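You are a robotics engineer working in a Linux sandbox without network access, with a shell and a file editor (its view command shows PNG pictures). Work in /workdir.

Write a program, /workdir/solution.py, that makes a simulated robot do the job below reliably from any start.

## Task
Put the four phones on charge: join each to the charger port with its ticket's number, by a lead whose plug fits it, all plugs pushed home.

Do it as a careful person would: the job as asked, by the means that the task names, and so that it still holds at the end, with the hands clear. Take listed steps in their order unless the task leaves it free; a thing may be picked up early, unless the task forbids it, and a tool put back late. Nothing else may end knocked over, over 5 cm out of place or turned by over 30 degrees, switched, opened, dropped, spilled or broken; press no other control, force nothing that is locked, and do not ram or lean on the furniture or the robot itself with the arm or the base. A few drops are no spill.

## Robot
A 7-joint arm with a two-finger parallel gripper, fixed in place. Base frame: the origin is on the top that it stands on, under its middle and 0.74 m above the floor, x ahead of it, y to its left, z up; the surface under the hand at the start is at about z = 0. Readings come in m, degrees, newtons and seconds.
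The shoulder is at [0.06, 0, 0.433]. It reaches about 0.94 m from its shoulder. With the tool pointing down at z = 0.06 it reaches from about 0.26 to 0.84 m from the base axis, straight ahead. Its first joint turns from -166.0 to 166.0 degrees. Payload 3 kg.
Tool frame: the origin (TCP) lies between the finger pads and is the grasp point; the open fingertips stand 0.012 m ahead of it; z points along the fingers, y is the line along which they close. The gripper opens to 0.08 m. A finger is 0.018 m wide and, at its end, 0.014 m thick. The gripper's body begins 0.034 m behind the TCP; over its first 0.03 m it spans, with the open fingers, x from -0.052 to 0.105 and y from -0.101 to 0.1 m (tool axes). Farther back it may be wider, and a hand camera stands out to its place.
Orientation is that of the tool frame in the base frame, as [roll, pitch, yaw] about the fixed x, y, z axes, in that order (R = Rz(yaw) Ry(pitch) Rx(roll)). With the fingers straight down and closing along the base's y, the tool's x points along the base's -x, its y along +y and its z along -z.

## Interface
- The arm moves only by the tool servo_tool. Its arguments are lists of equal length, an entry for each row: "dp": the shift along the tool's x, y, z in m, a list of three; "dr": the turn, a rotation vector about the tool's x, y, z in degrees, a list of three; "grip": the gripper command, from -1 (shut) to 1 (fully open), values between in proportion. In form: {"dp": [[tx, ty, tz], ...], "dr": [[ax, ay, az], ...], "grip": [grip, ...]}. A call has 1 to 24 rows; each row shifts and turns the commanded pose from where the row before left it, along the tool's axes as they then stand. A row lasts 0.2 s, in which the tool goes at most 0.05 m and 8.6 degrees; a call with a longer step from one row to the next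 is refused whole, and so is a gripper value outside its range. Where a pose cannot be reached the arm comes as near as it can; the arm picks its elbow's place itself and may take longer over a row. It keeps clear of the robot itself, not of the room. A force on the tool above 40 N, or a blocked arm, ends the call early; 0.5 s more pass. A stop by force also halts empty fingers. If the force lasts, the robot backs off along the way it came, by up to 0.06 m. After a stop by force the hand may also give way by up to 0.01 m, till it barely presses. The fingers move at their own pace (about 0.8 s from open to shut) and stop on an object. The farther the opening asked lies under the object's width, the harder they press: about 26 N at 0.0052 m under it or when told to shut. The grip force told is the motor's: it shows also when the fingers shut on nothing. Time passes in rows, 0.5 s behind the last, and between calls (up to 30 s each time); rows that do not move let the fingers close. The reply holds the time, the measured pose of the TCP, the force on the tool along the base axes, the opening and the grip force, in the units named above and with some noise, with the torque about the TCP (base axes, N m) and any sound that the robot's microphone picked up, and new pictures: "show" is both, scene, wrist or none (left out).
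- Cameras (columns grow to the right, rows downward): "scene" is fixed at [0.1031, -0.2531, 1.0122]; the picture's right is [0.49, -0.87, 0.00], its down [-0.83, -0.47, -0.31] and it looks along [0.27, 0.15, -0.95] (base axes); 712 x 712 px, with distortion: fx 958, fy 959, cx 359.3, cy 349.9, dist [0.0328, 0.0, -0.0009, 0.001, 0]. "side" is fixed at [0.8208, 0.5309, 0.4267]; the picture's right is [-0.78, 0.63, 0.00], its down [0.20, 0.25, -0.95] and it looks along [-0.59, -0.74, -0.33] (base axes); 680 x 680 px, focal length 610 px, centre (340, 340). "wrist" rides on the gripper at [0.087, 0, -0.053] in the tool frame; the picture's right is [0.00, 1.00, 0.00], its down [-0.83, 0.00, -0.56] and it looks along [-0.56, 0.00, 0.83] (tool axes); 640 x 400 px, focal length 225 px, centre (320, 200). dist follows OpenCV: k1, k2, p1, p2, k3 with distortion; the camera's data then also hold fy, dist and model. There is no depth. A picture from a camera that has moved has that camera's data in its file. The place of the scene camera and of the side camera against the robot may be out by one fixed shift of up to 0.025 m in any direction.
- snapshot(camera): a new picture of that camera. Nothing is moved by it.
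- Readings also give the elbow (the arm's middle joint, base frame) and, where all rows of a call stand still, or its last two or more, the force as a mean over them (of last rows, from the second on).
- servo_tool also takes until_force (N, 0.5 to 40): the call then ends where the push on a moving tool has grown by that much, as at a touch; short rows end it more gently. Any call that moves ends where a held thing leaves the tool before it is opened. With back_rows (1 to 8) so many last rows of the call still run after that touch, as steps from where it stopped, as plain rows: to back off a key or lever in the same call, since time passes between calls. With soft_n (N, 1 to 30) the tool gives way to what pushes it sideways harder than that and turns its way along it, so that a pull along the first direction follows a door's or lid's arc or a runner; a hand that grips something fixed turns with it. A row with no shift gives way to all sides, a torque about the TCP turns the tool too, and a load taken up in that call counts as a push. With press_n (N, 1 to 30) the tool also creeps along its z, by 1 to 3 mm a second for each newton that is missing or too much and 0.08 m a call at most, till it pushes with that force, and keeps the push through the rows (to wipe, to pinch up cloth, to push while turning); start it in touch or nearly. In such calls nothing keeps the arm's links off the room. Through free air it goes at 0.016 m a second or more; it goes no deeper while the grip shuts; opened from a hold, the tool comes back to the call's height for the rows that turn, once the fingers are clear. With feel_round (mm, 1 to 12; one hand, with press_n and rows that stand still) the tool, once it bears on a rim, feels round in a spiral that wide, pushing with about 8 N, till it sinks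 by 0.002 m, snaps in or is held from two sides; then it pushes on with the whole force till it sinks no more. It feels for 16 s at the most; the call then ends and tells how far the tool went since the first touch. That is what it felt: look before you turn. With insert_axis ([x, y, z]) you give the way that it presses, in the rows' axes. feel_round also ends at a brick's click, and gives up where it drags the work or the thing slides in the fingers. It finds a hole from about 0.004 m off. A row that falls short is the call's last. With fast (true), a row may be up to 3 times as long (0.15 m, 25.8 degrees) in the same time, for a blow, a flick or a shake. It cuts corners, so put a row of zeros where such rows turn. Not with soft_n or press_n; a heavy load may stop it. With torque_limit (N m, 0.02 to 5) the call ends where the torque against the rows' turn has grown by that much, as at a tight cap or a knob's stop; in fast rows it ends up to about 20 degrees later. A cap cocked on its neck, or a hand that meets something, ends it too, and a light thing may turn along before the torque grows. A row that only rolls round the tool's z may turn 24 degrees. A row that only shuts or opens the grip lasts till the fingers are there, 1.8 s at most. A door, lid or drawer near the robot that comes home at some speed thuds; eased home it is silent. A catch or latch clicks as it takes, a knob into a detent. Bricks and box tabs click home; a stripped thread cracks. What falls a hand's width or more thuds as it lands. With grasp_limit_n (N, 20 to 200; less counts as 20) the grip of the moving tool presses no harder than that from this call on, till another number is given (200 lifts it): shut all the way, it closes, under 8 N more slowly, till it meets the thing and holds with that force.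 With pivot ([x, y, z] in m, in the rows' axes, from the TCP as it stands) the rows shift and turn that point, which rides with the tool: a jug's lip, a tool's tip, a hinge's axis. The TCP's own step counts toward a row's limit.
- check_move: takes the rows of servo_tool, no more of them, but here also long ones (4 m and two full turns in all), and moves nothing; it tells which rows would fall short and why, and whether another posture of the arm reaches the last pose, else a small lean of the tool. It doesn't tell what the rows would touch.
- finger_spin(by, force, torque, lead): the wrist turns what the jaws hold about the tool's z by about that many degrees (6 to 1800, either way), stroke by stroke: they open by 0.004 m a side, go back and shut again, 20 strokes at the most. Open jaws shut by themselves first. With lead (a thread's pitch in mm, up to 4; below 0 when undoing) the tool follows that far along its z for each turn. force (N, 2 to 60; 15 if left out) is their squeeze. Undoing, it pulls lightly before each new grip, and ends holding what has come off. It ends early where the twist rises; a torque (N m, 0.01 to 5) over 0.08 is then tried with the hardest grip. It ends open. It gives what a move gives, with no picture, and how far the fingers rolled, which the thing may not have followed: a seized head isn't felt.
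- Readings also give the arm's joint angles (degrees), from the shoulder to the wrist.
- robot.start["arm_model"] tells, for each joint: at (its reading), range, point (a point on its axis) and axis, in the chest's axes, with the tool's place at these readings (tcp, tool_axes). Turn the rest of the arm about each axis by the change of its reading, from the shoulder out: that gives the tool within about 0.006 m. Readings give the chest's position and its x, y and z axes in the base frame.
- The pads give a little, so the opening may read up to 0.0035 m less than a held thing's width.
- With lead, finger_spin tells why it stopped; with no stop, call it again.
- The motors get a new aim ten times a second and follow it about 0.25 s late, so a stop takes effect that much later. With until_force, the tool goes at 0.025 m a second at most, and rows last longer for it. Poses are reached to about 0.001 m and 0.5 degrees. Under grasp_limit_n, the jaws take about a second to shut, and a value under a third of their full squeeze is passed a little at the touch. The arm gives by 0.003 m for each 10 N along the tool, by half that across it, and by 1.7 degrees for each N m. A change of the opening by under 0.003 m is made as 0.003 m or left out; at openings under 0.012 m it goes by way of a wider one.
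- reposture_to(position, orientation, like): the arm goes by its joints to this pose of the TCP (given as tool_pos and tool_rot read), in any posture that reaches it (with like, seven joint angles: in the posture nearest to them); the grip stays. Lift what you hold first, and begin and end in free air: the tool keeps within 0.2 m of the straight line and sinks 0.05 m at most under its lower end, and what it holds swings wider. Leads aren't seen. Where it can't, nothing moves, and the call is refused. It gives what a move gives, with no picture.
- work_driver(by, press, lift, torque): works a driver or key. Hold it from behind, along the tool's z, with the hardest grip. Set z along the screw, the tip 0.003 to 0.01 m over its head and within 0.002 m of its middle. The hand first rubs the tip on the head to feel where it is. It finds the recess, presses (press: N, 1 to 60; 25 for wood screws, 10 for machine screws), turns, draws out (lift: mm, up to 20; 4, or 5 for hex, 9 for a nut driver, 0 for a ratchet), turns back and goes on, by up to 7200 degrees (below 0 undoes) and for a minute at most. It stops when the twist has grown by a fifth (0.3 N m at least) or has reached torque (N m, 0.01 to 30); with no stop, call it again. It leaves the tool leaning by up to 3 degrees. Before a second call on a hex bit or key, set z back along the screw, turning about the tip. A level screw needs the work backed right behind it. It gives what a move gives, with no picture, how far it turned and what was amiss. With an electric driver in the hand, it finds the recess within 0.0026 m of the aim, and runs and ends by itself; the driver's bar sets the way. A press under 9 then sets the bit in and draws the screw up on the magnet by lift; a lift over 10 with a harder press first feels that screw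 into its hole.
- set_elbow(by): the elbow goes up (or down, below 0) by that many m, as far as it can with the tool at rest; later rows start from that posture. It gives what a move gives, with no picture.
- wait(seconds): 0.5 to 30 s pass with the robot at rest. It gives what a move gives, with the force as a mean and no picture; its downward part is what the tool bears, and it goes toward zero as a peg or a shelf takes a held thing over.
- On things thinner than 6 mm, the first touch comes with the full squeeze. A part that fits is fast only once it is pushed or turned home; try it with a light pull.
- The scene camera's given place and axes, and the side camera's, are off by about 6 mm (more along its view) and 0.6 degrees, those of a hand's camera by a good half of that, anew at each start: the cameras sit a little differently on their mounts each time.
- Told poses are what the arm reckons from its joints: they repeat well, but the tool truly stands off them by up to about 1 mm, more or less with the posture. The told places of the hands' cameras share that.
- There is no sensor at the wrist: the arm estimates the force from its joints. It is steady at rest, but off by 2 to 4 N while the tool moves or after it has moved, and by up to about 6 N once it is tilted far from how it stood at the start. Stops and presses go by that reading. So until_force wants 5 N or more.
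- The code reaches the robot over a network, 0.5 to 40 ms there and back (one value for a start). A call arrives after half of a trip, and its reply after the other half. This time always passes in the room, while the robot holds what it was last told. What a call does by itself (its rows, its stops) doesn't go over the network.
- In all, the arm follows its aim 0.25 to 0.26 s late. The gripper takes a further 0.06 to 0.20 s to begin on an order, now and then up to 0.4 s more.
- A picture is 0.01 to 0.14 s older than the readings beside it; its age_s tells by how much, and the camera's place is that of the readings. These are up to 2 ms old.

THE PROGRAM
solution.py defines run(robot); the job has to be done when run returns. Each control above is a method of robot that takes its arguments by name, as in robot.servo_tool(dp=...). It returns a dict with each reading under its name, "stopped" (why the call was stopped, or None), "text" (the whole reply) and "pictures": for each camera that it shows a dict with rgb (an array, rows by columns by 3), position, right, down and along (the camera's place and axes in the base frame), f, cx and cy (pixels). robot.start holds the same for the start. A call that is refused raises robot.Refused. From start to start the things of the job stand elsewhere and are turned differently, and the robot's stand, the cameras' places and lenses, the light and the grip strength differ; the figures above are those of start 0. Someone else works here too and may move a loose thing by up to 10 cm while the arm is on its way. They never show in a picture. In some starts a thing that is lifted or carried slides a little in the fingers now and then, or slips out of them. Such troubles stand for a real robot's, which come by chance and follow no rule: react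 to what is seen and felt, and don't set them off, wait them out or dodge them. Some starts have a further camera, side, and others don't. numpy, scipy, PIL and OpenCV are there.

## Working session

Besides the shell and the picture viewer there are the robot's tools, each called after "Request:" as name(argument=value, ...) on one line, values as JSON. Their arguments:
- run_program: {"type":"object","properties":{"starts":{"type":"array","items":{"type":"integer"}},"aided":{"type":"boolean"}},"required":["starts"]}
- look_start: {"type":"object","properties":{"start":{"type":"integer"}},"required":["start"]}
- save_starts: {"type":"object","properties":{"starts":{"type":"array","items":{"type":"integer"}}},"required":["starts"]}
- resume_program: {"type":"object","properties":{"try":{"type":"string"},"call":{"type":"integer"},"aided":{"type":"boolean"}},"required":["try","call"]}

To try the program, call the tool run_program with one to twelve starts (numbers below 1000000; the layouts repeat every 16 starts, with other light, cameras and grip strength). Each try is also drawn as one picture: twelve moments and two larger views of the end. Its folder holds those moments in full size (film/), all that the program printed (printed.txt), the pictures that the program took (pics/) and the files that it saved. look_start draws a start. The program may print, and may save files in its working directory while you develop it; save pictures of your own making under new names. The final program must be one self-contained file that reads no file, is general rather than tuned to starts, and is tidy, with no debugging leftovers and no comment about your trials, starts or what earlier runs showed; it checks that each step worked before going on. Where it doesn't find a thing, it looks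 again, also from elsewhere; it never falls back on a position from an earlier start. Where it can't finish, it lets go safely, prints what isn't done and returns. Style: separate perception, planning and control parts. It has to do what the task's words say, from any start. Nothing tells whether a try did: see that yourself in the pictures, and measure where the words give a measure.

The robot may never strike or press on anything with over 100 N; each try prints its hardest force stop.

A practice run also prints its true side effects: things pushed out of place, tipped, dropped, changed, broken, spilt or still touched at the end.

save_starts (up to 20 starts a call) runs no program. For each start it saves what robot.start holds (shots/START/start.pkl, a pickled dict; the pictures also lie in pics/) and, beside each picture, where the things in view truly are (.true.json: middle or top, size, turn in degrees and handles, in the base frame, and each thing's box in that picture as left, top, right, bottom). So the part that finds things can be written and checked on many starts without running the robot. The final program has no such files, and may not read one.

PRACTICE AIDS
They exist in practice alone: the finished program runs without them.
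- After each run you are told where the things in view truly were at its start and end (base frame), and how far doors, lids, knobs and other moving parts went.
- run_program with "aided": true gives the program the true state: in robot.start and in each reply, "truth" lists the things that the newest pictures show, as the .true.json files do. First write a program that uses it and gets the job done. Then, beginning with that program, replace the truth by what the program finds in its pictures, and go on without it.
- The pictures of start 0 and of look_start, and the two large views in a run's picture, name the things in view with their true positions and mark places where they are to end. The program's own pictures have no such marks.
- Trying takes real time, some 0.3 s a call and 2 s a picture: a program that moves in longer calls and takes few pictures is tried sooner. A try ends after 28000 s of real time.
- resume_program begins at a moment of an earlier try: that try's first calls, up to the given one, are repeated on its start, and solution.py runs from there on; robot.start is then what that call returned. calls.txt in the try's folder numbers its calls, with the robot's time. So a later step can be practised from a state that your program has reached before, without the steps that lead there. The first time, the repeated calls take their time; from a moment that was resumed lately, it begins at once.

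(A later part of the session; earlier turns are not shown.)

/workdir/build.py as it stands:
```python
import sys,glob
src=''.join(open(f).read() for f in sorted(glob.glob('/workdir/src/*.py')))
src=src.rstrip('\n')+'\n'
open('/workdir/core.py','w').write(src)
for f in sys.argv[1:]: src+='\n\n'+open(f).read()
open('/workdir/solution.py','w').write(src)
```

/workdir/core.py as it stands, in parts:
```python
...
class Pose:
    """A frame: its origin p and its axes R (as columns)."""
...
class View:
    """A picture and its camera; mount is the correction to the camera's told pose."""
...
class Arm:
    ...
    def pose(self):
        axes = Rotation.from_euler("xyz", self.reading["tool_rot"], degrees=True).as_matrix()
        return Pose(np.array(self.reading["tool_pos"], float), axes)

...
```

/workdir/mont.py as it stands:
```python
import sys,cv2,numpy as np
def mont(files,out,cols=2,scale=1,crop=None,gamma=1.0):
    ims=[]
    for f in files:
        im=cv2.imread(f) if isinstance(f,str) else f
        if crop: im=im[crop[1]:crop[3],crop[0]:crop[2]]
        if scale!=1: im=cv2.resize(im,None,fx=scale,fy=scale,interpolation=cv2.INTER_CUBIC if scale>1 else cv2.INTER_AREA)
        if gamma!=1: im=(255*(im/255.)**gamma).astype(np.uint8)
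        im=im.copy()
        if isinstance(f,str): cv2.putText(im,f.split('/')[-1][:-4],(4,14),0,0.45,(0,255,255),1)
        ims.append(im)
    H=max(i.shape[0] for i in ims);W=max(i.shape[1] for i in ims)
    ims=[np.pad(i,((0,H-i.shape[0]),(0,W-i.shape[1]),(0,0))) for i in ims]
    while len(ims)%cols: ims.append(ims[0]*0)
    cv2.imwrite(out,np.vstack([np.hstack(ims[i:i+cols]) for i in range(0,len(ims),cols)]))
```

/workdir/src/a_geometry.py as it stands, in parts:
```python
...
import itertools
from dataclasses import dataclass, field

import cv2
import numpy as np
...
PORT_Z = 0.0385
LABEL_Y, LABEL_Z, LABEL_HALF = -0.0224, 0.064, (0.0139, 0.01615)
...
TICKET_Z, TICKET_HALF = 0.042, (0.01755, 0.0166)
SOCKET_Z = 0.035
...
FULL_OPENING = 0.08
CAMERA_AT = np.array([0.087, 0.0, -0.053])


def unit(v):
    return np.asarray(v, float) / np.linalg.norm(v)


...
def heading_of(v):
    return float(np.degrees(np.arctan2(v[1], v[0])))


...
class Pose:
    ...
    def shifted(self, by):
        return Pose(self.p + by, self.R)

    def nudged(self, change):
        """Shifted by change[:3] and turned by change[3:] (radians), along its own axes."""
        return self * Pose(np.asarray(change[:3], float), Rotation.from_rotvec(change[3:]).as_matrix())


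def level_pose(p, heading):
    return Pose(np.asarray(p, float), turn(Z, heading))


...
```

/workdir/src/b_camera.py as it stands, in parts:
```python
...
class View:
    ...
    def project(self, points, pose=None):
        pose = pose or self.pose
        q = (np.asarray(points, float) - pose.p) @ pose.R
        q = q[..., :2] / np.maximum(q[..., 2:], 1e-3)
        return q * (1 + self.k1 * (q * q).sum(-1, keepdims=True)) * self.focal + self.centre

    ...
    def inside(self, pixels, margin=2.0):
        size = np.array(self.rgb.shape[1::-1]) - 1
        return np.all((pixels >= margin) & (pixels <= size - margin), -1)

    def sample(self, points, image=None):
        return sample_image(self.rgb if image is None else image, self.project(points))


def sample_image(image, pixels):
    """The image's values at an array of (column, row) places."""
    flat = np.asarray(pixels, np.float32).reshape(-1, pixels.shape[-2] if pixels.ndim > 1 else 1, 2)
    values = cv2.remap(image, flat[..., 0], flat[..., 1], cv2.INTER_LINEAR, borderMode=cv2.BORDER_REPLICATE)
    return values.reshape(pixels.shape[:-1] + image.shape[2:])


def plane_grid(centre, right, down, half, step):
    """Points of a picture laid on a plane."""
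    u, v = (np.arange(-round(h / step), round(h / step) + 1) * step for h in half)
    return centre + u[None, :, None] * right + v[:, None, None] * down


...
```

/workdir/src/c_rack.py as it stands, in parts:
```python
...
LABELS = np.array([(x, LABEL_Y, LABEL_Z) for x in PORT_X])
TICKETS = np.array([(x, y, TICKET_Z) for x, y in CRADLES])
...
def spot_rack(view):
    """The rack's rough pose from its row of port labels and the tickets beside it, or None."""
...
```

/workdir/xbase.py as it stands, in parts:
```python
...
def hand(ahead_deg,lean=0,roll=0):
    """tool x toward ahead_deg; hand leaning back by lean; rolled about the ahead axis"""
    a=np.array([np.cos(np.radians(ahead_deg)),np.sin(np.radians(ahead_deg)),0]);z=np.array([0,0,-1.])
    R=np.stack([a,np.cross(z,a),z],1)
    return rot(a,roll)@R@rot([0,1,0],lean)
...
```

Request:
run_program(starts=[16,17,19,25,26,28], aided=true)

```text
start 16: the program ran to its end; ended at 30 s after 61 calls; force stops 0; side effects: none; picture: runs/007_start16/film.png
truly, at the start (base frame, m): black charging lead middle [0.655, -0.286, 0.002]; black wide plug middle [0.534, -0.306, 0.004], turned 112.0 degrees; black round plug middle [0.553, -0.359, 0.004], turned 112.0 degrees; white charging lead middle [0.533, -0.089, 0.003]; white wide plug middle [0.467, -0.193, 0.004], turned 159.0 degrees; white flat plug middle [0.52, -0.21, 0.004], turned 159.0 degrees; grey charging lead middle [0.528, -0.054, 0.003]; grey wide plug middle [0.434, -0.148, 0.005], turned 122.0 degrees; grey round plug middle [0.416, -0.084, 0.004], turned 130.0 degrees; orange charging lead middle [0.289, 0.096, 0.002]; orange wide plug middle [0.265, -0.024, 0.004], turned 155.0 degrees; orange flat plug middle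 [0.214, 0.001, 0.004], turned 155.0 degrees; blue customer phone middle [0.38, -0.339, 0.035], turned 135.0 degrees; red customer phone middle [0.213, -0.172, 0.035], turned 135.0 degrees; black customer phone middle [0.427, -0.404, 0.035], turned 135.0 degrees
truly, at the end (base frame, m): black charging lead middle [0.655, -0.286, 0.002]; black wide plug middle [0.534, -0.306, 0.004], turned 112.0 degrees; black round plug middle [0.553, -0.359, 0.004], turned 112.0 degrees; white charging lead middle [0.533, -0.089, 0.003]; white wide plug middle [0.467, -0.193, 0.004], turned 159.0 degrees; white flat plug middle [0.52, -0.21, 0.004], turned 159.0 degrees; grey charging lead middle [0.528, -0.054, 0.003]; grey wide plug middle [0.434, -0.148, 0.005], turned 122.0 degrees; grey round plug middle [0.416, -0.084, 0.004], turned 130.0 degrees; orange charging lead middle [0.289, 0.096, 0.002]; orange wide plug middle [0.265, -0.024, 0.004], turned 155.0 degrees; orange flat plug middle [0.214, 0.001, 0.004], turned 155.0 degrees; red customer phone middle [0.213, -0.172, 0.035], turned 135.0 degrees; white customer phone middle [0.148, -0.125, 0.035], turned 135.0 degrees; blue customer phone middle [0.38, -0.339, 0.035], turned 135.0 degrees; black customer phone middle [0.427, -0.404, 0.035], turned 135.0 degrees

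start 17: the program ran to its end; ended at 28 s after 61 calls; force stops 0; side effects: none; picture: runs/007_start17/film.png
truly, at the start (base frame, m): black charging lead middle [0.578, 0.412, 0.002]; black wide plug middle [0.573, 0.289, 0.004], turned -169.0 degrees; black round plug middle [0.629, 0.298, 0.004], turned -169.0 degrees; white charging lead middle [0.415, 0.368, 0.004]; white wide plug middle [0.444, 0.245, 0.005], turned -158.0 degrees; white flat plug middle [0.488, 0.275, 0.004], turned -155.0 degrees; grey charging lead middle [0.418, 0.305, 0.002]; grey wide plug middle [0.392, 0.186, 0.004], turned 154.0 degrees; grey round plug middle [0.339, 0.206, 0.004], turned 157.0 degrees; orange charging lead middle [0.229, 0.306, 0.002]; orange wide plug middle [0.222, 0.183, 0.004], turned 164.0 degrees; orange flat plug middle [0.168, 0.2, 0.004], turned 164.0 degrees; red customer phone middle [0.322, 0.079, 0.035], turned 180.0 degrees; white customer phone middle [0.243, 0.066, 0.035], turned 180.0 degrees; blue customer phone middle [0.558, 0.079, 0.035], turned 180.0 degrees
truly, at the end (base frame, m): black charging lead middle [0.578, 0.412, 0.002]; black wide plug middle [0.573, 0.289, 0.004], turned -169.0 degrees; black round plug middle [0.629, 0.298, 0.004], turned -169.0 degrees; white charging lead middle [0.415, 0.368, 0.004]; white wide plug middle [0.444, 0.245, 0.005], turned -158.0 degrees; white flat plug middle [0.488, 0.275, 0.004], turned -155.0 degrees; grey charging lead middle [0.418, 0.305, 0.002]; grey wide plug middle [0.392, 0.186, 0.004], turned 154.0 degrees; grey round plug middle [0.339, 0.206, 0.004], turned 157.0 degrees; orange charging lead middle [0.229, 0.306, 0.002]; orange wide plug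 middle [0.222, 0.183, 0.004], turned 164.0 degrees; orange flat plug middle [0.168, 0.2, 0.004], turned 164.0 degrees; red customer phone middle [0.322, 0.079, 0.035], turned 180.0 degrees; white customer phone middle [0.243, 0.066, 0.035], turned 180.0 degrees; blue customer phone middle [0.558, 0.079, 0.035], turned 180.0 degrees; black customer phone middle [0.637, 0.066, 0.035], turned 180.0 degrees

start 19: the program ran to its end; ended at 29 s after 61 calls; force stops 0; side effects: none; picture: runs/007_start19/film.png
truly, at the start (base frame, m): black charging lead middle [0.617, 0.203, 0.002]; black wide plug middle [0.661, 0.088, 0.004], turned -146.0 degrees; black round plug middle [0.709, 0.117, 0.004], turned -146.0 degrees; white charging lead middle [0.429, 0.323, 0.002]; white wide plug middle [0.406, 0.202, 0.004], turned -177.0 degrees; white flat plug middle [0.462, 0.206, 0.004], turned -177.0 degrees; grey charging lead middle [0.327, 0.284, 0.003]; grey wide plug middle [0.304, 0.163, 0.004], turned 156.0 degrees; grey round plug middle [0.252, 0.184, 0.004], turned 156.0 degrees; orange charging lead middle [0.32, 0.349, 0.002]; orange wide plug middle [0.302, 0.227, 0.004], turned 158.0 degrees; orange flat plug middle [0.25, 0.249, 0.004], turned 158.0 degrees; blue customer phone middle [0.508, 0.029, 0.035], turned 180.0 degrees; black customer phone middle [0.587, 0.016, 0.035], turned 180.0 degrees; red customer phone middle [0.272, 0.029, 0.035], turned 180.0 degrees; white customer phone middle [0.193, 0.016, 0.035], turned 180.0 degrees
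truly, at the end (base frame, m): black charging lead middle [0.617, 0.203, 0.002]; black wide plug middle [0.661, 0.088, 0.004], turned -146.0 degrees; black round plug middle [0.709, 0.117, 0.004], turned -146.0 degrees; white charging lead middle [0.429, 0.323, 0.002]; white wide plug middle [0.406, 0.202, 0.004], turned -177.0 degrees; white flat plug middle [0.462, 0.206, 0.004], turned -177.0 degrees; grey charging lead middle [0.327, 0.284, 0.003]; grey wide plug middle [0.304, 0.163, 0.004], turned 156.0 degrees; grey round plug middle [0.252, 0.184, 0.004], turned 156.0 degrees; orange charging lead middle [0.32, 0.349, 0.002]; orange wide plug middle [0.302, 0.227, 0.004], turned 158.0 degrees; orange flat plug middle [0.25, 0.249, 0.004], turned 158.0 degrees; red customer phone middle [0.272, 0.029, 0.035], turned 180.0 degrees; white customer phone middle [0.193, 0.016, 0.035], turned 180.0 degrees; blue customer phone middle [0.508, 0.029, 0.035], turned 180.0 degrees; black customer phone middle [0.587, 0.016, 0.035], turned 180.0 degrees

start 25: the program ran to its end; ended at 29 s after 61 calls; force stops 0; side effects: none; picture: runs/007_start25/film.png
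truly, at the start (base frame, m): black charging lead middle [0.668, 0.078, 0.002]; black wide plug middle [0.704, -0.04, 0.004], turned -150.0 degrees; black round plug middle [0.753, -0.014, 0.004], turned -150.0 degrees; white charging lead middle [0.471, 0.14, 0.002]; white wide plug middle [0.461, 0.018, 0.004], turned -173.0 degrees; white flat plug middle [0.516, 0.027, 0.004], turned -171.0 degrees; grey charging lead middle [0.446, 0.144, 0.002]; grey wide plug middle [0.416, 0.025, 0.004], turned 154.0 degrees; grey round plug middle [0.365, 0.048, 0.004], turned 153.0 degrees; orange charging lead middle [0.204, 0.097, 0.002]; orange wide plug middle [0.231, -0.023, 0.004], turned 179.0 degrees; orange flat plug middle [0.175, -0.021, 0.004], turned 179.0 degrees; blue customer phone middle [0.558, -0.121, 0.035], turned -180.0 degrees; red customer phone middle [0.322, -0.121, 0.035], turned -180.0 degrees; black customer phone middle [0.637, -0.134, 0.035], turned -180.0 degrees
truly, at the end (base frame, m): black charging lead middle [0.668, 0.078, 0.002]; black wide plug middle [0.704, -0.04, 0.004], turned -150.0 degrees; black round plug middle [0.753, -0.014, 0.004], turned -150.0 degrees; white charging lead middle [0.471, 0.14, 0.002]; white wide plug middle [0.461, 0.018, 0.004], turned -173.0 degrees; white flat plug middle [0.516, 0.027, 0.004], turned -171.0 degrees; grey charging lead middle [0.446, 0.144, 0.002]; grey wide plug middle [0.416, 0.025, 0.004], turned 154.0 degrees; grey round plug middle [0.365, 0.048, 0.004], turned 153.0 degrees; orange charging lead middle [0.204, 0.097, 0.002]; orange wide plug middle [0.231, -0.023, 0.004], turned 179.0 degrees; orange flat plug middle [0.175, -0.021, 0.004], turned 179.0 degrees; red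 customer phone middle [0.322, -0.121, 0.035], turned -180.0 degrees; white customer phone middle [0.243, -0.134, 0.035], turned -180.0 degrees; blue customer phone middle [0.558, -0.121, 0.035], turned -180.0 degrees; black customer phone middle [0.637, -0.134, 0.035], turned -180.0 degrees

start 26: the program ran to its end; ended at 28 s after 61 calls; force stops 0; side effects: none; picture: runs/007_start26/film.png
truly, at the start (base frame, m): black charging lead middle [0.578, -0.152, 0.002]; black wide plug middle [0.529, -0.265, 0.005], turned 170.0 degrees; black round plug middle [0.584, -0.278, 0.004], turned 170.0 degrees; white charging lead middle [0.531, -0.183, 0.003]; white wide plug middle [0.432, -0.242, 0.004], turned 144.0 degrees; white flat plug middle [0.464, -0.292, 0.004], turned 135.0 degrees; grey charging lead middle [0.363, -0.079, 0.003]; grey wide plug middle [0.256, -0.137, 0.004], turned 105.0 degrees; grey round plug middle [0.239, -0.084, 0.004], turned 105.0 degrees; orange charging lead middle [0.451, 0.051, -0.002]; orange wide plug middle [0.375, -0.045, 0.004], turned 129.0 degrees; orange flat plug middle [0.341, 0.0, 0.004], turned 129.0 degrees; blue customer phone middle [0.345, -0.374, 0.035], turned 135.0 degrees; black customer phone middle [0.391, -0.439, 0.035], turned 135.0 degrees; red customer phone middle [0.178, -0.207, 0.035], turned 135.0 degrees
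truly, at the end (base frame, m): black charging lead middle [0.578, -0.152, 0.002]; black wide plug middle [0.529, -0.265, 0.005], turned 170.0 degrees; black round plug middle [0.584, -0.278, 0.004], turned 170.0 degrees; white charging lead middle [0.531, -0.183, 0.003]; white wide plug middle [0.432, -0.242, 0.004], turned 144.0 degrees; white flat plug middle [0.464, -0.292, 0.004], turned 135.0 degrees; grey charging lead middle [0.363, -0.079, 0.003]; grey wide plug middle [0.256, -0.137, 0.004], turned 105.0 degrees; grey round plug middle [0.239, -0.084, 0.004], turned 105.0 degrees; orange charging lead middle [0.451, 0.051, -0.002]; orange wide plug middle [0.375, -0.045, 0.004], turned 129.0 degrees; orange flat plug middle [0.341, 0.0, 0.004], turned 129.0 degrees; red customer phone middle [0.178, -0.207, 0.035], turned 135.0 degrees; white customer phone middle [0.112, -0.16, 0.035], turned 135.0 degrees; blue customer phone middle [0.345, -0.374, 0.035], turned 135.0 degrees; black customer phone middle [0.391, -0.439, 0.035], turned 135.0 degrees

start 28: the program ran to its end; ended at 29 s after 61 calls; force stops 0; side effects: none; picture: runs/007_start28/film.png
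truly, at the start (base frame, m): black charging lead middle [0.619, -0.304, 0.002]; black wide plug middle [0.496, -0.306, 0.004], turned 104.0 degrees; black round plug middle [0.507, -0.361, 0.004], turned 104.0 degrees; white charging lead middle [0.464, -0.138, 0.002]; white wide plug middle [0.38, -0.228, 0.004], turned 150.0 degrees; white flat plug middle [0.429, -0.255, 0.004], turned 150.0 degrees; grey charging lead middle [0.406, -0.049, 0.002]; grey wide plug middle [0.343, -0.155, 0.004], turned 136.0 degrees; grey round plug middle [0.301, -0.118, 0.004], turned 136.0 degrees; orange charging lead middle [0.327, 0.007, 0.002]; orange wide plug middle [0.251, -0.089, 0.004], turned 128.0 degrees; orange flat plug middle [0.217, -0.044, 0.004], turned 128.0 degrees
truly, at the end (base frame, m): black charging lead middle [0.619, -0.304, 0.002]; black wide plug middle [0.496, -0.306, 0.004], turned 104.0 degrees; black round plug middle [0.507, -0.361, 0.004], turned 104.0 degrees; white charging lead middle [0.464, -0.138, 0.002]; white wide plug middle [0.38, -0.228, 0.004], turned 150.0 degrees; white flat plug middle [0.429, -0.255, 0.004], turned 150.0 degrees; grey charging lead middle [0.406, -0.049, 0.002]; grey wide plug middle [0.343, -0.155, 0.004], turned 136.0 degrees; grey round plug middle [0.301, -0.118, 0.004], turned 136.0 degrees; orange charging lead middle [0.327, 0.007, 0.002]; orange wide plug middle [0.251, -0.089, 0.004], turned 128.0 degrees; orange flat plug middle [0.217, -0.044, 0.004], turned 128.0 degrees; red customer phone middle [0.177, -0.207, 0.035], turned 135.0 degrees; white customer phone middle [0.112, -0.161, 0.035], turned 135.0 degrees; blue customer phone middle [0.344, -0.374, 0.035], turned 135.0 degrees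; black customer phone middle [0.391, -0.439, 0.035], turned 135.0 degrees
```

```bash
cd /workdir; for s in 16 17 19 25 26 28; do echo == $s; grep -E 'RACK|NOREACH|UNSEEN|WHITE' runs/007_start$s/log.txt | cut -c1-200; done; grep -A1 -B1 'WHITE' runs/007_start28/log.txt | cut -c1-330 | head -8
```

```text
== 16
RACK [ 0.33554531 -0.21753024  0.        ] -44.978754259321775
WHITE lean 0  14:ok 22:ok 28:ok 34:ok 40:ok
WHITE lean 10  14:ok 22:ok 28:ok 34:ok 40:ok
WHITE lean 20  14:ok 22:ok 28:ok 34:ok 40:ok
WHITE lean 30  14:ok 22:ok 28:ok 34:ok 40:ok
== 17
RACK [0.44116709 0.13450225 0.        ] 0.07871566160160635
WHITE lean 0  14:ok 22:ok 28:ok 34:ok 40:ok
WHITE lean 10  14:ok 22:ok 28:ok 34:ok 40:ok
WHITE lean 20  14:ok 22:ok 28:ok 34:ok 40:ok
WHITE lean 30  14:ok 22:ok 28:ok 34:ok 40:ok
== 19
RACK [0.39167236 0.08552376 0.        ] 0.06971294880818485
WHITE lean 0  14:-- 22:-- 28:ok 34:ok 40:ok
WHITE lean 10  14:-- 22:-- 28:ok 34:ok 40:ok
WHITE lean 20  14:-- 22:-- 28:-- 34:ok 40:ok
WHITE lean 30  14:-- 22:-- 28:-- 34:-- 40:ok
== 25
RACK [ 0.44123256 -0.0682648   0.        ] 0.1070086102415217
WHITE lean 0  14:ok 22:ok 28:ok 34:ok 40:ok
WHITE lean 10  14:ok 22:ok 28:ok 34:ok 40:ok
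WHITE lean 20  14:ok 22:ok 28:ok 34:ok 40:ok
WHITE lean 30  14:ok 22:ok 28:ok 34:ok 40:ok
== 26
RACK [ 0.30610387 -0.25116324  0.        ] -44.98433047202613
WHITE lean 0  14:-- 22:-- 28:ok 34:ok 40:ok
WHITE lean 10  14:-- 22:-- 28:ok 34:ok 40:ok
WHITE lean 20  14:-- 22:ok 28:ok 34:ok 40:ok
WHITE lean 30  14:-- 22:ok 28:ok 34:ok 40:ok
== 28
RACK [ 0.29795937 -0.24961893  0.        ] -45.05747329463575
WHITE lean 0  14:-- 22:-- 28:-- 34:ok 40:ok
WHITE lean 10  14:-- 22:-- 28:-- 34:ok 40:ok
WHITE lean 20  14:-- 22:-- 28:-- 34:ok 40:ok
WHITE lean 30  14:-- 22:-- 28:ok 34:ok 40:ok
41 over t 28.4 [0.2838, -0.122, 0.1503] [179.9, -10.3, -134.9] F [2.1, -0.9, -0.4] w 0.0203  
WHITE lean 0  14:-- 22:-- 28:-- 34:ok 40:ok
WHITE lean 10  14:-- 22:-- 28:-- 34:ok 40:ok
WHITE lean 20  14:-- 22:-- 28:-- 34:ok 40:ok
WHITE lean 30  14:-- 22:-- 28:ok 34:ok 40:ok
```

```bash
cd /workdir
cat > data.py <<'E'
import pickle,numpy as np
from core import *
def tool_of(l): return Pose(np.array(l['tool_pos'],float),Rotation.from_euler('xyz',l['tool_rot'],degrees=True).as_matrix())
def load(folder,mount=None):
    L=pickle.load(open(f'runs/{folder}/log.pkl','rb'));out=[];last=None;T={}
    for name,tag,l in L:
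        if 'tool_pos' in l: last=l
        for t in l.get('truth') or []: T[t['name']]=t
        p=(l.get('pictures') or {}).get('wrist')
        if p is not None and name!='start':
            v=View(p,tool_of(last),last['gripper_width'],mount);v.tag=tag;v.truth=dict(T);v.picture=p;out.append(v)
    return out
R7=[16,17,19,25,26,28]
E
python3 - <<'E'
import sys;sys.path.insert(0,'/workdir')
import os;os.chdir('/workdir')
from data import *
from mont import mont
ims=[]
for s in (17,28):
    V={v.tag:v for v in load(f'007_start{s}')}
    ims+=[V[k].rgb[...,::-1].astype(np.uint8) for k in ('B','C','E','D','S2','S1')]
mont(ims,'dbg/a.png',cols=3)
E
```

```text
(no output)
```

View /workdir/dbg/a.png

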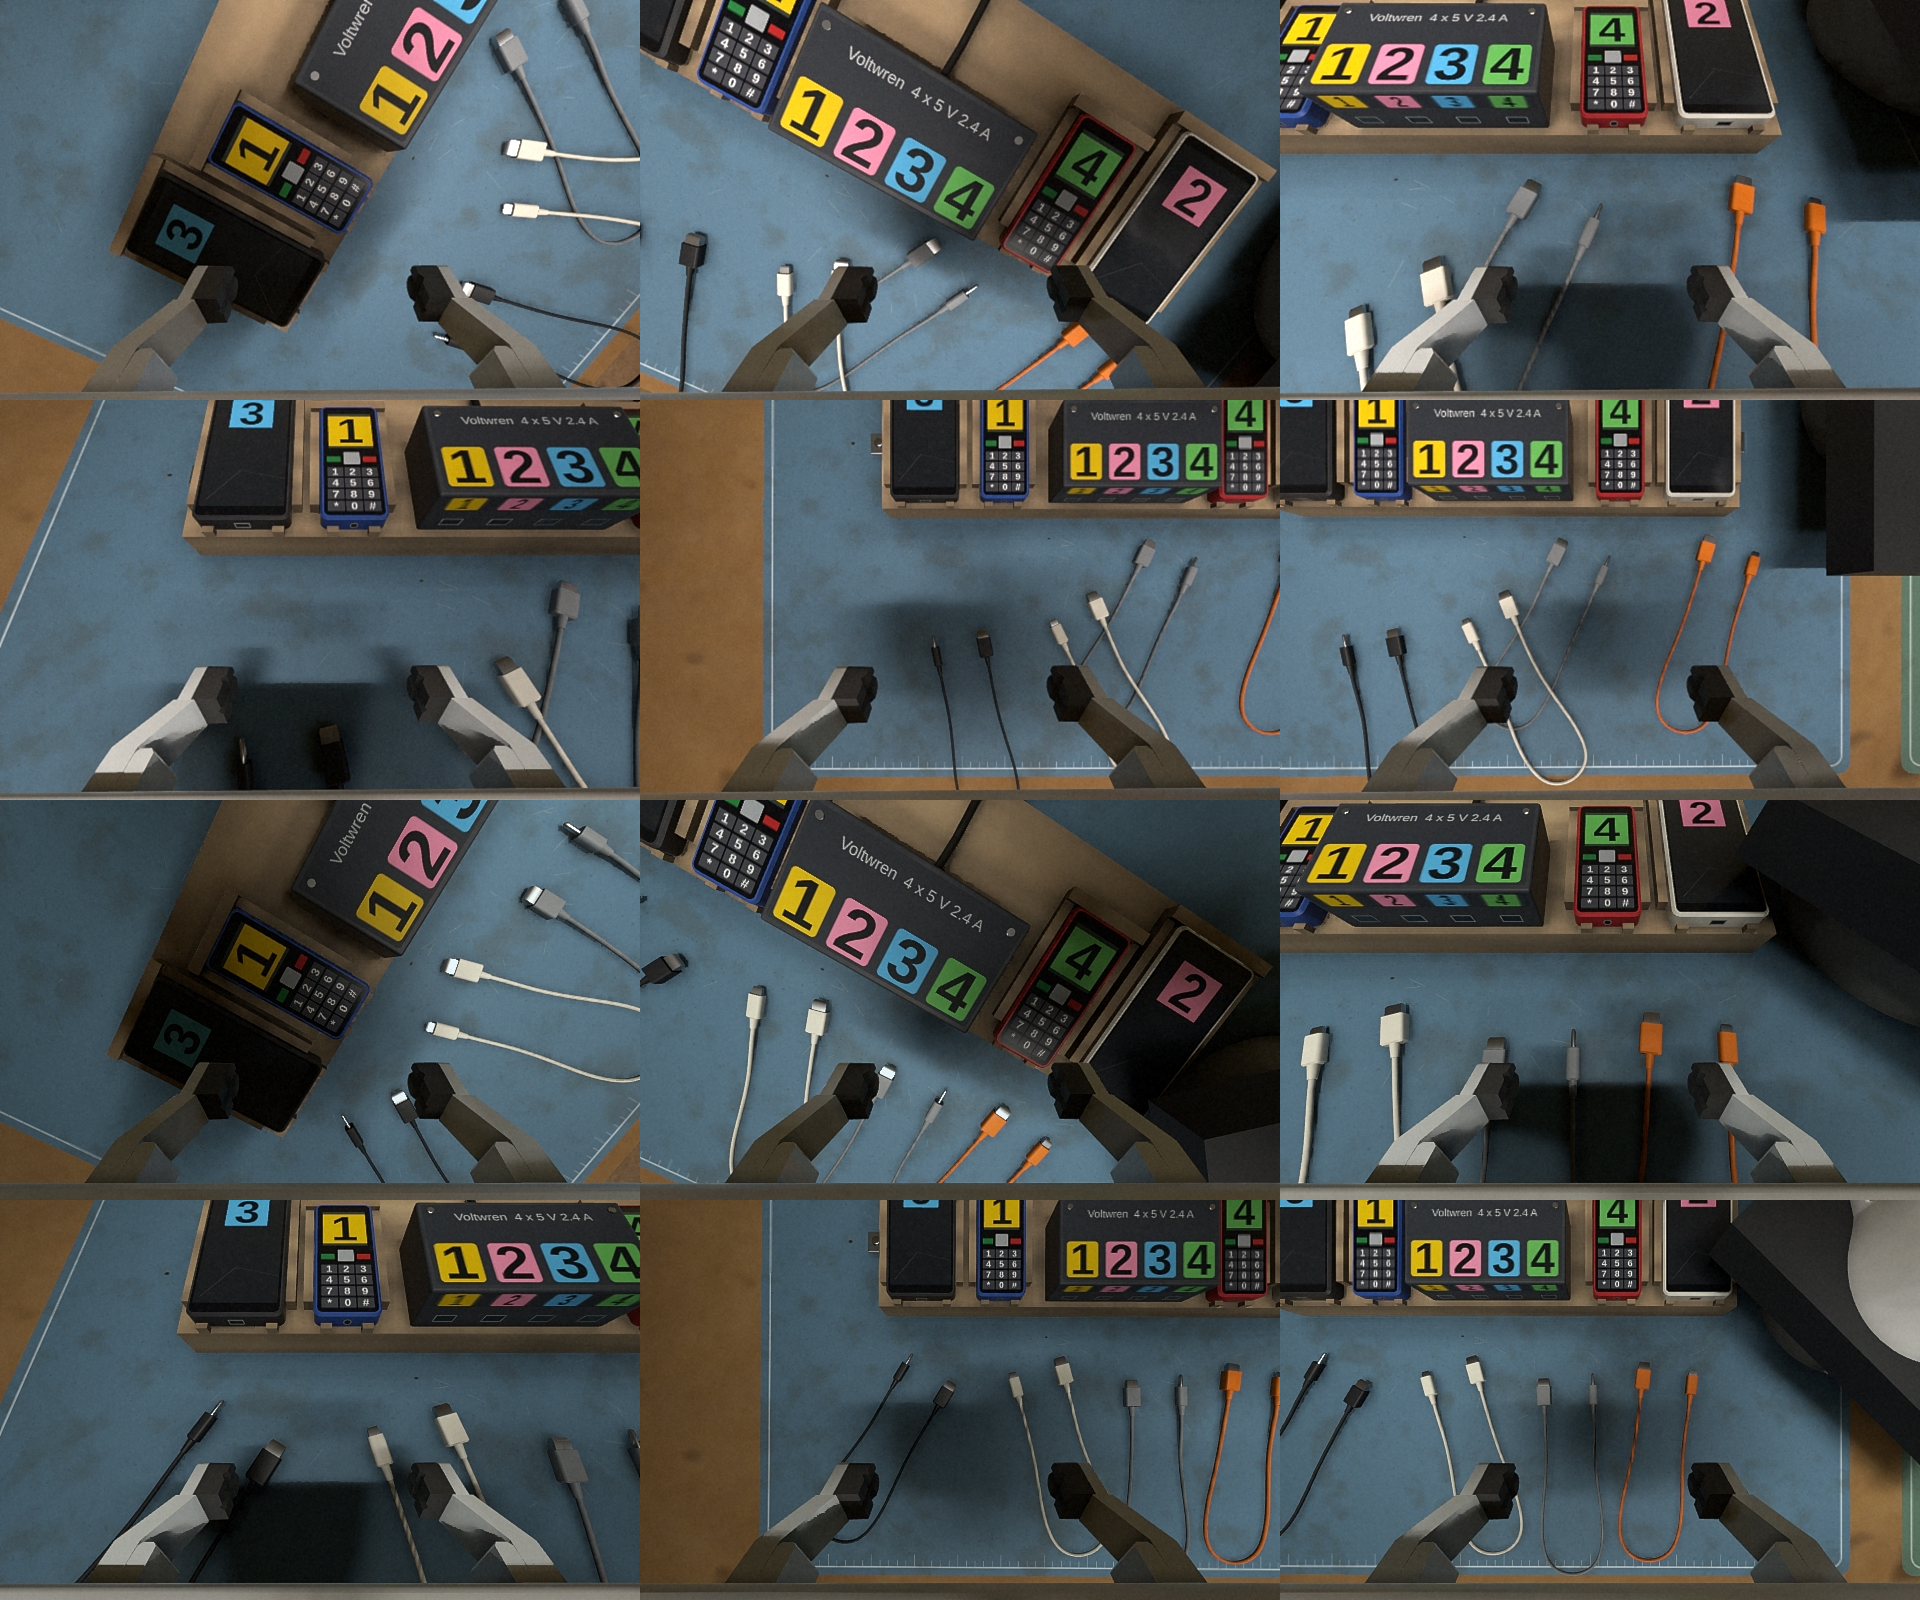

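```bash
cd /workdir && python3 - <<'E'
s=open('src/b_camera.py').read()
s=s.replace('''    def sample(self, points, image=None):''','''    @cached_property
    def open_ground(self):
        """1 where the picture shows the room, 0 where it shows the hand."""
        mask = np.ones(self.rgb.shape[:2], np.float32)
        if self.tool is not None:
            for side in (-1, 1):
                corners = (FINGER + Y * self.opening / 2) * (1, side, 1)
                outline = cv2.convexHull(np.round(self.project(self.tool(corners))).astype(np.int32))
                cv2.fillConvexPoly(mask, outline, 0.0)
            mask[int(self.project(self.tool(PALM_EDGE))[1]):] = 0.0
            mask = cv2.erode(mask, np.ones((13, 13), np.uint8))
        return mask

    def shows(self, points):
        pixels = self.project(points)
        ahead = (points - self.pose.p) @ self.pose.R[:, 2] > 0.02
        return ahead & self.inside(pixels) & (sample_image(self.open_ground, pixels) > 0.5)

    def sample(self, points, image=None):''')
open('src/b_camera.py','w').write(s)
s=open('src/a_geometry.py').read()
s=s.replace('from dataclasses import dataclass, field\n','from dataclasses import dataclass, field\nfrom functools import cached_property\n')
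s=s.replace('''CAMERA_AT = np.array([0.087, 0.0, -0.053])
''','''CAMERA_AT = np.array([0.087, 0.0, -0.053])
FINGER = np.array([(side * x, y, z) for side in (-1, 1) for x, y, z in (
    (0.009, 0.0, 0.012), (0.009, 0.013, 0.012), (0.009, 0.0, -0.009), (0.0105, 0.025, -0.034),
    (0.0105, 0.002, -0.034))])
PALM_EDGE = np.array([0.018, 0.0, -0.034])
''')
open('src/a_geometry.py','w').write(s)
s=open('src/c_rack.py').read().rstrip('\n')+'''


def locate_square(view, rack, centre, half):
    """The pixel at the middle of a label that lies near centre (rack frame), or None."""
    step, reach = 0.00025, 0.007
    for _ in range(2):
        grid = rack(plane_grid(centre, X, Y, np.add(half, reach + 0.002), step))
        patch = np.sqrt(view.sample(grid).max(2))
        shift, sharpness = [], []
        for axis in (0, 1):
            middle, band = patch.shape[axis] // 2, int(0.6 * half[1 - axis] / step)
            profile = np.take(patch, range(middle - band, middle + band + 1), axis).mean(axis)
            slope = ndimage.gaussian_filter1d(profile, 2.0, order=1)
            tries = len(slope) // 2 + np.arange(-int(reach / step), int(reach / step) + 1)
            span = int(round(half[axis] / step))
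            best = tries[np.argmax(np.minimum(slope[tries - span], -slope[tries + span]))]
            edges = []
            for sign in (-1, 1):
                near = best + sign * span + np.arange(-4, 5)
                weight = np.maximum(-sign * slope[near] - 0.5 * np.max(-sign * slope[near]), 1e-9)
                edges.append(near @ weight / weight.sum())
                sharpness.append(np.max(-sign * slope[near]))
            shift.append((np.mean(edges) - len(slope) // 2) * step)
        centre, reach = centre + np.append(shift, 0.0), 0.0015
    corners = rack(centre + np.array([(i, j, 0) for i in (-1, 1) for j in (-1, 1)]) * np.append(half, 0))
    if min(sharpness) < max(0.15, 0.4 * max(sharpness)) or not view.shows(corners).all():
        return None
    return view.project(rack(centre))


def fit_rack(views, rack):
    """The rack's pose and the camera's mount that explain the labels and tickets in all views.

    Also gives how many of them were used and how well they fit (pixels).
    """
    squares = np.vstack([LABELS, TICKETS])
    halves = [LABEL_HALF] * 4 + [TICKET_HALF] * 4
    spread = np.concatenate([[0.02, 0.02, 3.0], [0.003] * 3, [0.008] * 3, [0.001] * 8, [0.0002] * 3 * len(views)])
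    start, values = rack, np.zeros(len(spread))

    def unpack(values):
        v = values * spread
        places = squares + np.pad(v[9:17].reshape(4, 2), ((4, 0), (0, 1)))
        cameras = [view.told.nudged(v[3:9]).shifted(wobble) for view, wobble in zip(views, v[17:].reshape(-1, 3))]
        return start * level_pose([v[0], v[1], 0.0], v[2]), v[3:9], places, cameras

    def misfit(values):
        rack, _, places, cameras = unpack(values)
        pixels = [view.project(rack(places), camera) for view, camera in zip(views, cameras)]
        return np.concatenate([(pixels[i][k] - pixel) / 0.2 for i, k, pixel in seen] + [values])

    for _ in range(2):
        seen = [(i, k, locate_square(view, rack, squares[k], halves[k])) for i, view in enumerate(views) for k in range(8)]
        seen = [entry for entry in seen if entry[2] is not None]
        values = least_squares(misfit, values, loss="soft_l1", f_scale=2.0).x
        rack, mount, places, _ = unpack(values)
        for view in views:
            view.pose = view.told.nudged(mount)
    errors = misfit(values)[:2 * len(seen)] * 0.2
    fit_rack.dbg=(places-squares)[4:,:2]*1000, errors, (values*spread)[17:].reshape(-1,3)*1000
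    return rack, mount, len(seen), float(np.median(np.abs(errors))) if seen else np.inf


'''
open('src/c_rack.py','w').write(s)
E
python3 build.py && cat > t1.py <<'E'
from data import *
import time
np.set_printoptions(precision=2,suppress=True,linewidth=160)
for s in R7:
    V={v.tag:v for v in load(f'007_start{s}')}
    for use in (('A','B','C','E','D'),('A','B','C','E','D','S2','S1'),('A','B','E','D')):
        V={v.tag:v for v in load(f'007_start{s}')}
        t=time.time()
        rack,mount,n,e=fit_rack([V[k] for k in use],spot_rack(V['A']))
        print(s,len(use),rack.p[:2]*1000,'%.2f'%heading_of(rack.R[:,0]),'mount',mount[:3]*1000,np.degrees(mount[3:]),n,'%.2f max %.2f'%(e,np.abs(fit_rack.dbg[1]).max()),'%.1fs'%(time.time()-t))
    print('    ',fit_rack.dbg[0].ravel(), np.abs(fit_rack.dbg[2]).max())
E
python3 t1.py
```

```text
16 5 [ 338.61 -213.89] -44.87 mount [2.14 3.23 4.16] [-0.11 -0.31 -0.08] 25 0.03 max 0.19 0.7s
16 7 [ 338.73 -213.9 ] -44.92 mount [2.02 3.39 4.12] [-0.08 -0.3  -0.03] 33 0.03 max 0.20 1.0s
16 4 [ 338.59 -213.68] -44.93 mount [2.28 3.19 3.91] [-0.15 -0.32 -0.07] 19 0.02 max 0.15 0.6s
     [ 0.28  0.13  0.27  0.05  0.13 -0.04 -0.05 -0.19] 0.12903723901771955
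17 5 [440.66 135.38] 0.05 mount [-1.31  1.02 -1.73] [0.05 0.33 0.08] 26 0.04 max 0.33 0.7s
17 7 [440.71 135.36] 0.05 mount [-1.36  0.99 -1.76] [0.03 0.34 0.09] 34 0.04 max 0.32 1.0s
17 4 [440.49 135.81] 0.07 mount [-0.94  1.23 -1.96] [-0.    0.3   0.07] 20 0.03 max 0.24 0.6s
     [ 0.25 -0.04  0.15 -0.04  0.07 -0.06 -0.05  0.01] 0.13041064027274132
19 5 [392.14  85.71] -0.03 mount [-1.77  1.13 -0.25] [0.38 0.22 0.1 ] 26 0.03 max 0.16 0.7s
19 7 [392.17  85.67] -0.04 mount [-1.78  1.06 -0.25] [0.35 0.21 0.11] 34 0.03 max 0.18 1.0s
19 4 [392.15  85.77] -0.04 mount [-1.75  1.11 -0.28] [0.35 0.21 0.1 ] 20 0.02 max 0.17 0.6s
     [ 0.24 -0.01  0.25 -0.04  0.08  0.02  0.   -0.26] 0.2422164209738114
25 5 [439.97 -66.45] -0.05 mount [ 1.45  2.15 -3.06] [-0.   -0.06  0.21] 26 0.04 max 0.19 0.7s
25 7 [439.77 -66.36] 0.07 mount [ 1.75  2.38 -3.06] [ 0.08 -0.08  0.11] 34 0.05 max 0.26 1.0s
25 4 [439.86 -66.21] -0.03 mount [ 1.69  2.09 -3.17] [-0.08 -0.07  0.21] 20 0.04 max 0.12 0.6s
     [ 0.02  0.09  0.12  0.13  0.13  0.35 -0.13  0.09] 0.10068837023046864
26 5 [ 302.72 -249.09] -44.99 mount [ 2.05 -1.37 -1.64] [-0.05  0.29  0.09] 25 0.03 max 0.14 0.7s
26 7 [ 302.71 -249.12] -45.00 mount [ 2.05 -1.44 -1.62] [-0.06  0.3   0.08] 33 0.03 max 0.16 1.0s
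26 4 [ 302.65 -248.9 ] -44.98 mount [ 2.27 -1.45 -1.66] [-0.07  0.28  0.08] 19 0.03 max 0.16 0.6s
     [ 0.19 -0.07  0.13 -0.06  0.13  0.03  0.19 -0.18] 0.1054828333996226
28 5 [ 301.22 -249.48] -45.05 mount [-0.96  3.19 -1.56] [ 0.22 -0.24 -0.02] 26 0.05 max 0.22 0.7s
28 7 [ 301.21 -249.37] -45.06 mount [-0.87  3.33 -1.56] [ 0.27 -0.27 -0.03] 34 0.05 max 0.21 1.1s
28 4 [ 301.03 -249.12] -45.07 mount [-0.62  2.95 -1.69] [ 0.17 -0.24 -0.  ] 20 0.04 max 0.22 0.6s
     [ 0.05  0.03  0.09 -0.03  0.21  0.06  0.16  0.13] 0.372344265276177
```

```bash
cd /workdir && cat >> data.py <<'E'
def calibrated(s,run='007'):
    vs=load(f'{run}_start{s}');V={v.tag:v for v in vs}
    rack,mount,n,e=fit_rack([V[k] for k in 'ABCED'],spot_rack(V['A']))
    for v in vs: v.pose=v.told.nudged(mount)
    return V,rack,mount
E
python3 - <<'E'
import sys;sys.path.insert(0,'/workdir')
from data import *
from mont import mont
ims=[]
for s in R7:
    V,rack,mount=calibrated(s)
    for x,k in ((.197,'D'),(.118,'D'),(.051,'D'),(-.051,'E'),(-.118,'E'),(-.197,'E')):
        z=SOCKET_Z if abs(x)>.1 else PORT_Z
        p=V[k].sample(rack(plane_grid(np.array([x,0,z]),X,-Z,(.014,.008),.0001)))
        p=(255*(p/255)**.6).astype(np.uint8)[...,::-1].copy()
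        p[80,:20]=p[80,-20:]=p[:20,140]=p[-20:,140]=(0,255,255)
        ims.append(p)
mont(ims,'dbg/a.png',cols=6)
E
```

```text
(no output)
```

View /workdir/dbg/a.png

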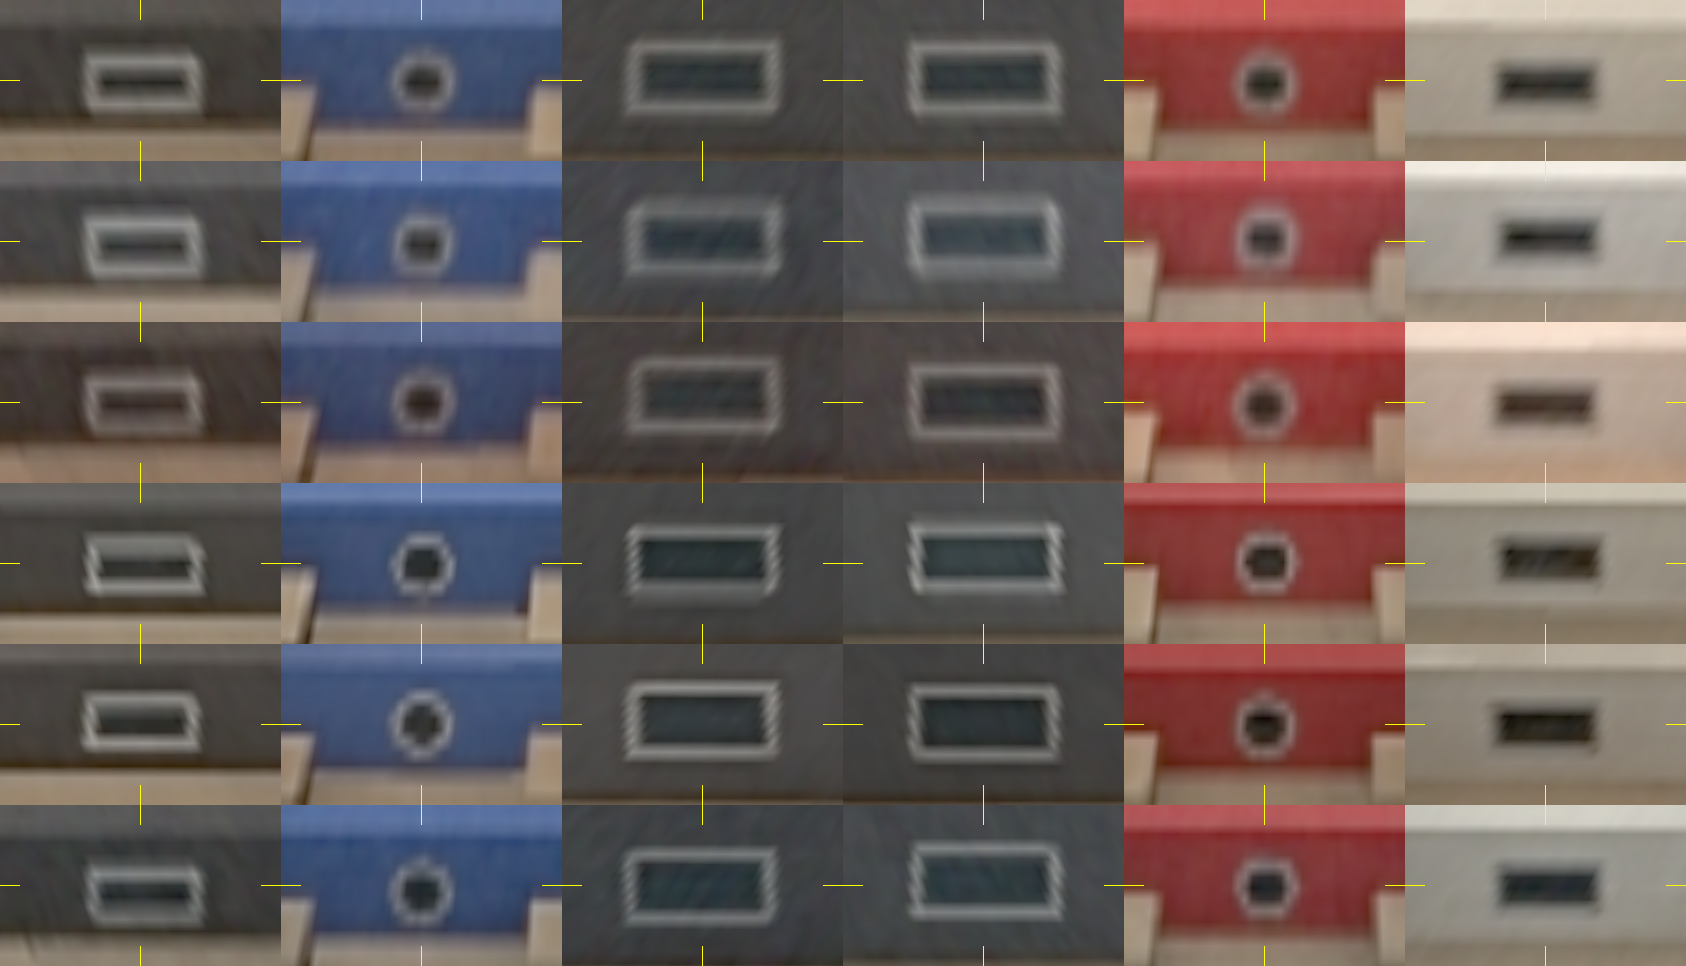

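```bash
cd /workdir && cat > t2.py <<'E'
from data import *
from mont import mont
ims=[]
for s,k in ((16,'S1'),(19,'S2'),(26,'S1'),(28,'S2')):
    V,rack,mount=calibrated(s)
    v=V[k];x=-.10 if k=='S1' else .16
    g=rack(plane_grid(np.array([x,.14,.004]),-X,Y,(.24,.15),.001))
    p=v.sample(g);ok=v.shows(g)
    L=np.log(cv2.GaussianBlur(p,(0,0),.6)+5)
    ch=L-L.mean(2,keepdims=True)
    mat=np.median(ch[ok],0)
    F=np.linalg.norm(ch-mat,axis=2)/np.linalg.norm(mat)
    along=1-(ch@mat)/(mat@mat)
    ims+=[p[...,::-1].astype(np.uint8)]+[np.repeat((np.clip(a,0,1.2)*210*(.3+.7*ok)).astype(np.uint8)[...,None],3,2) for a in (F,along)]
mont(ims,'dbg/a.png',cols=3,scale=1.3)
E
python3 t2.py
```

```text
(no output)
```

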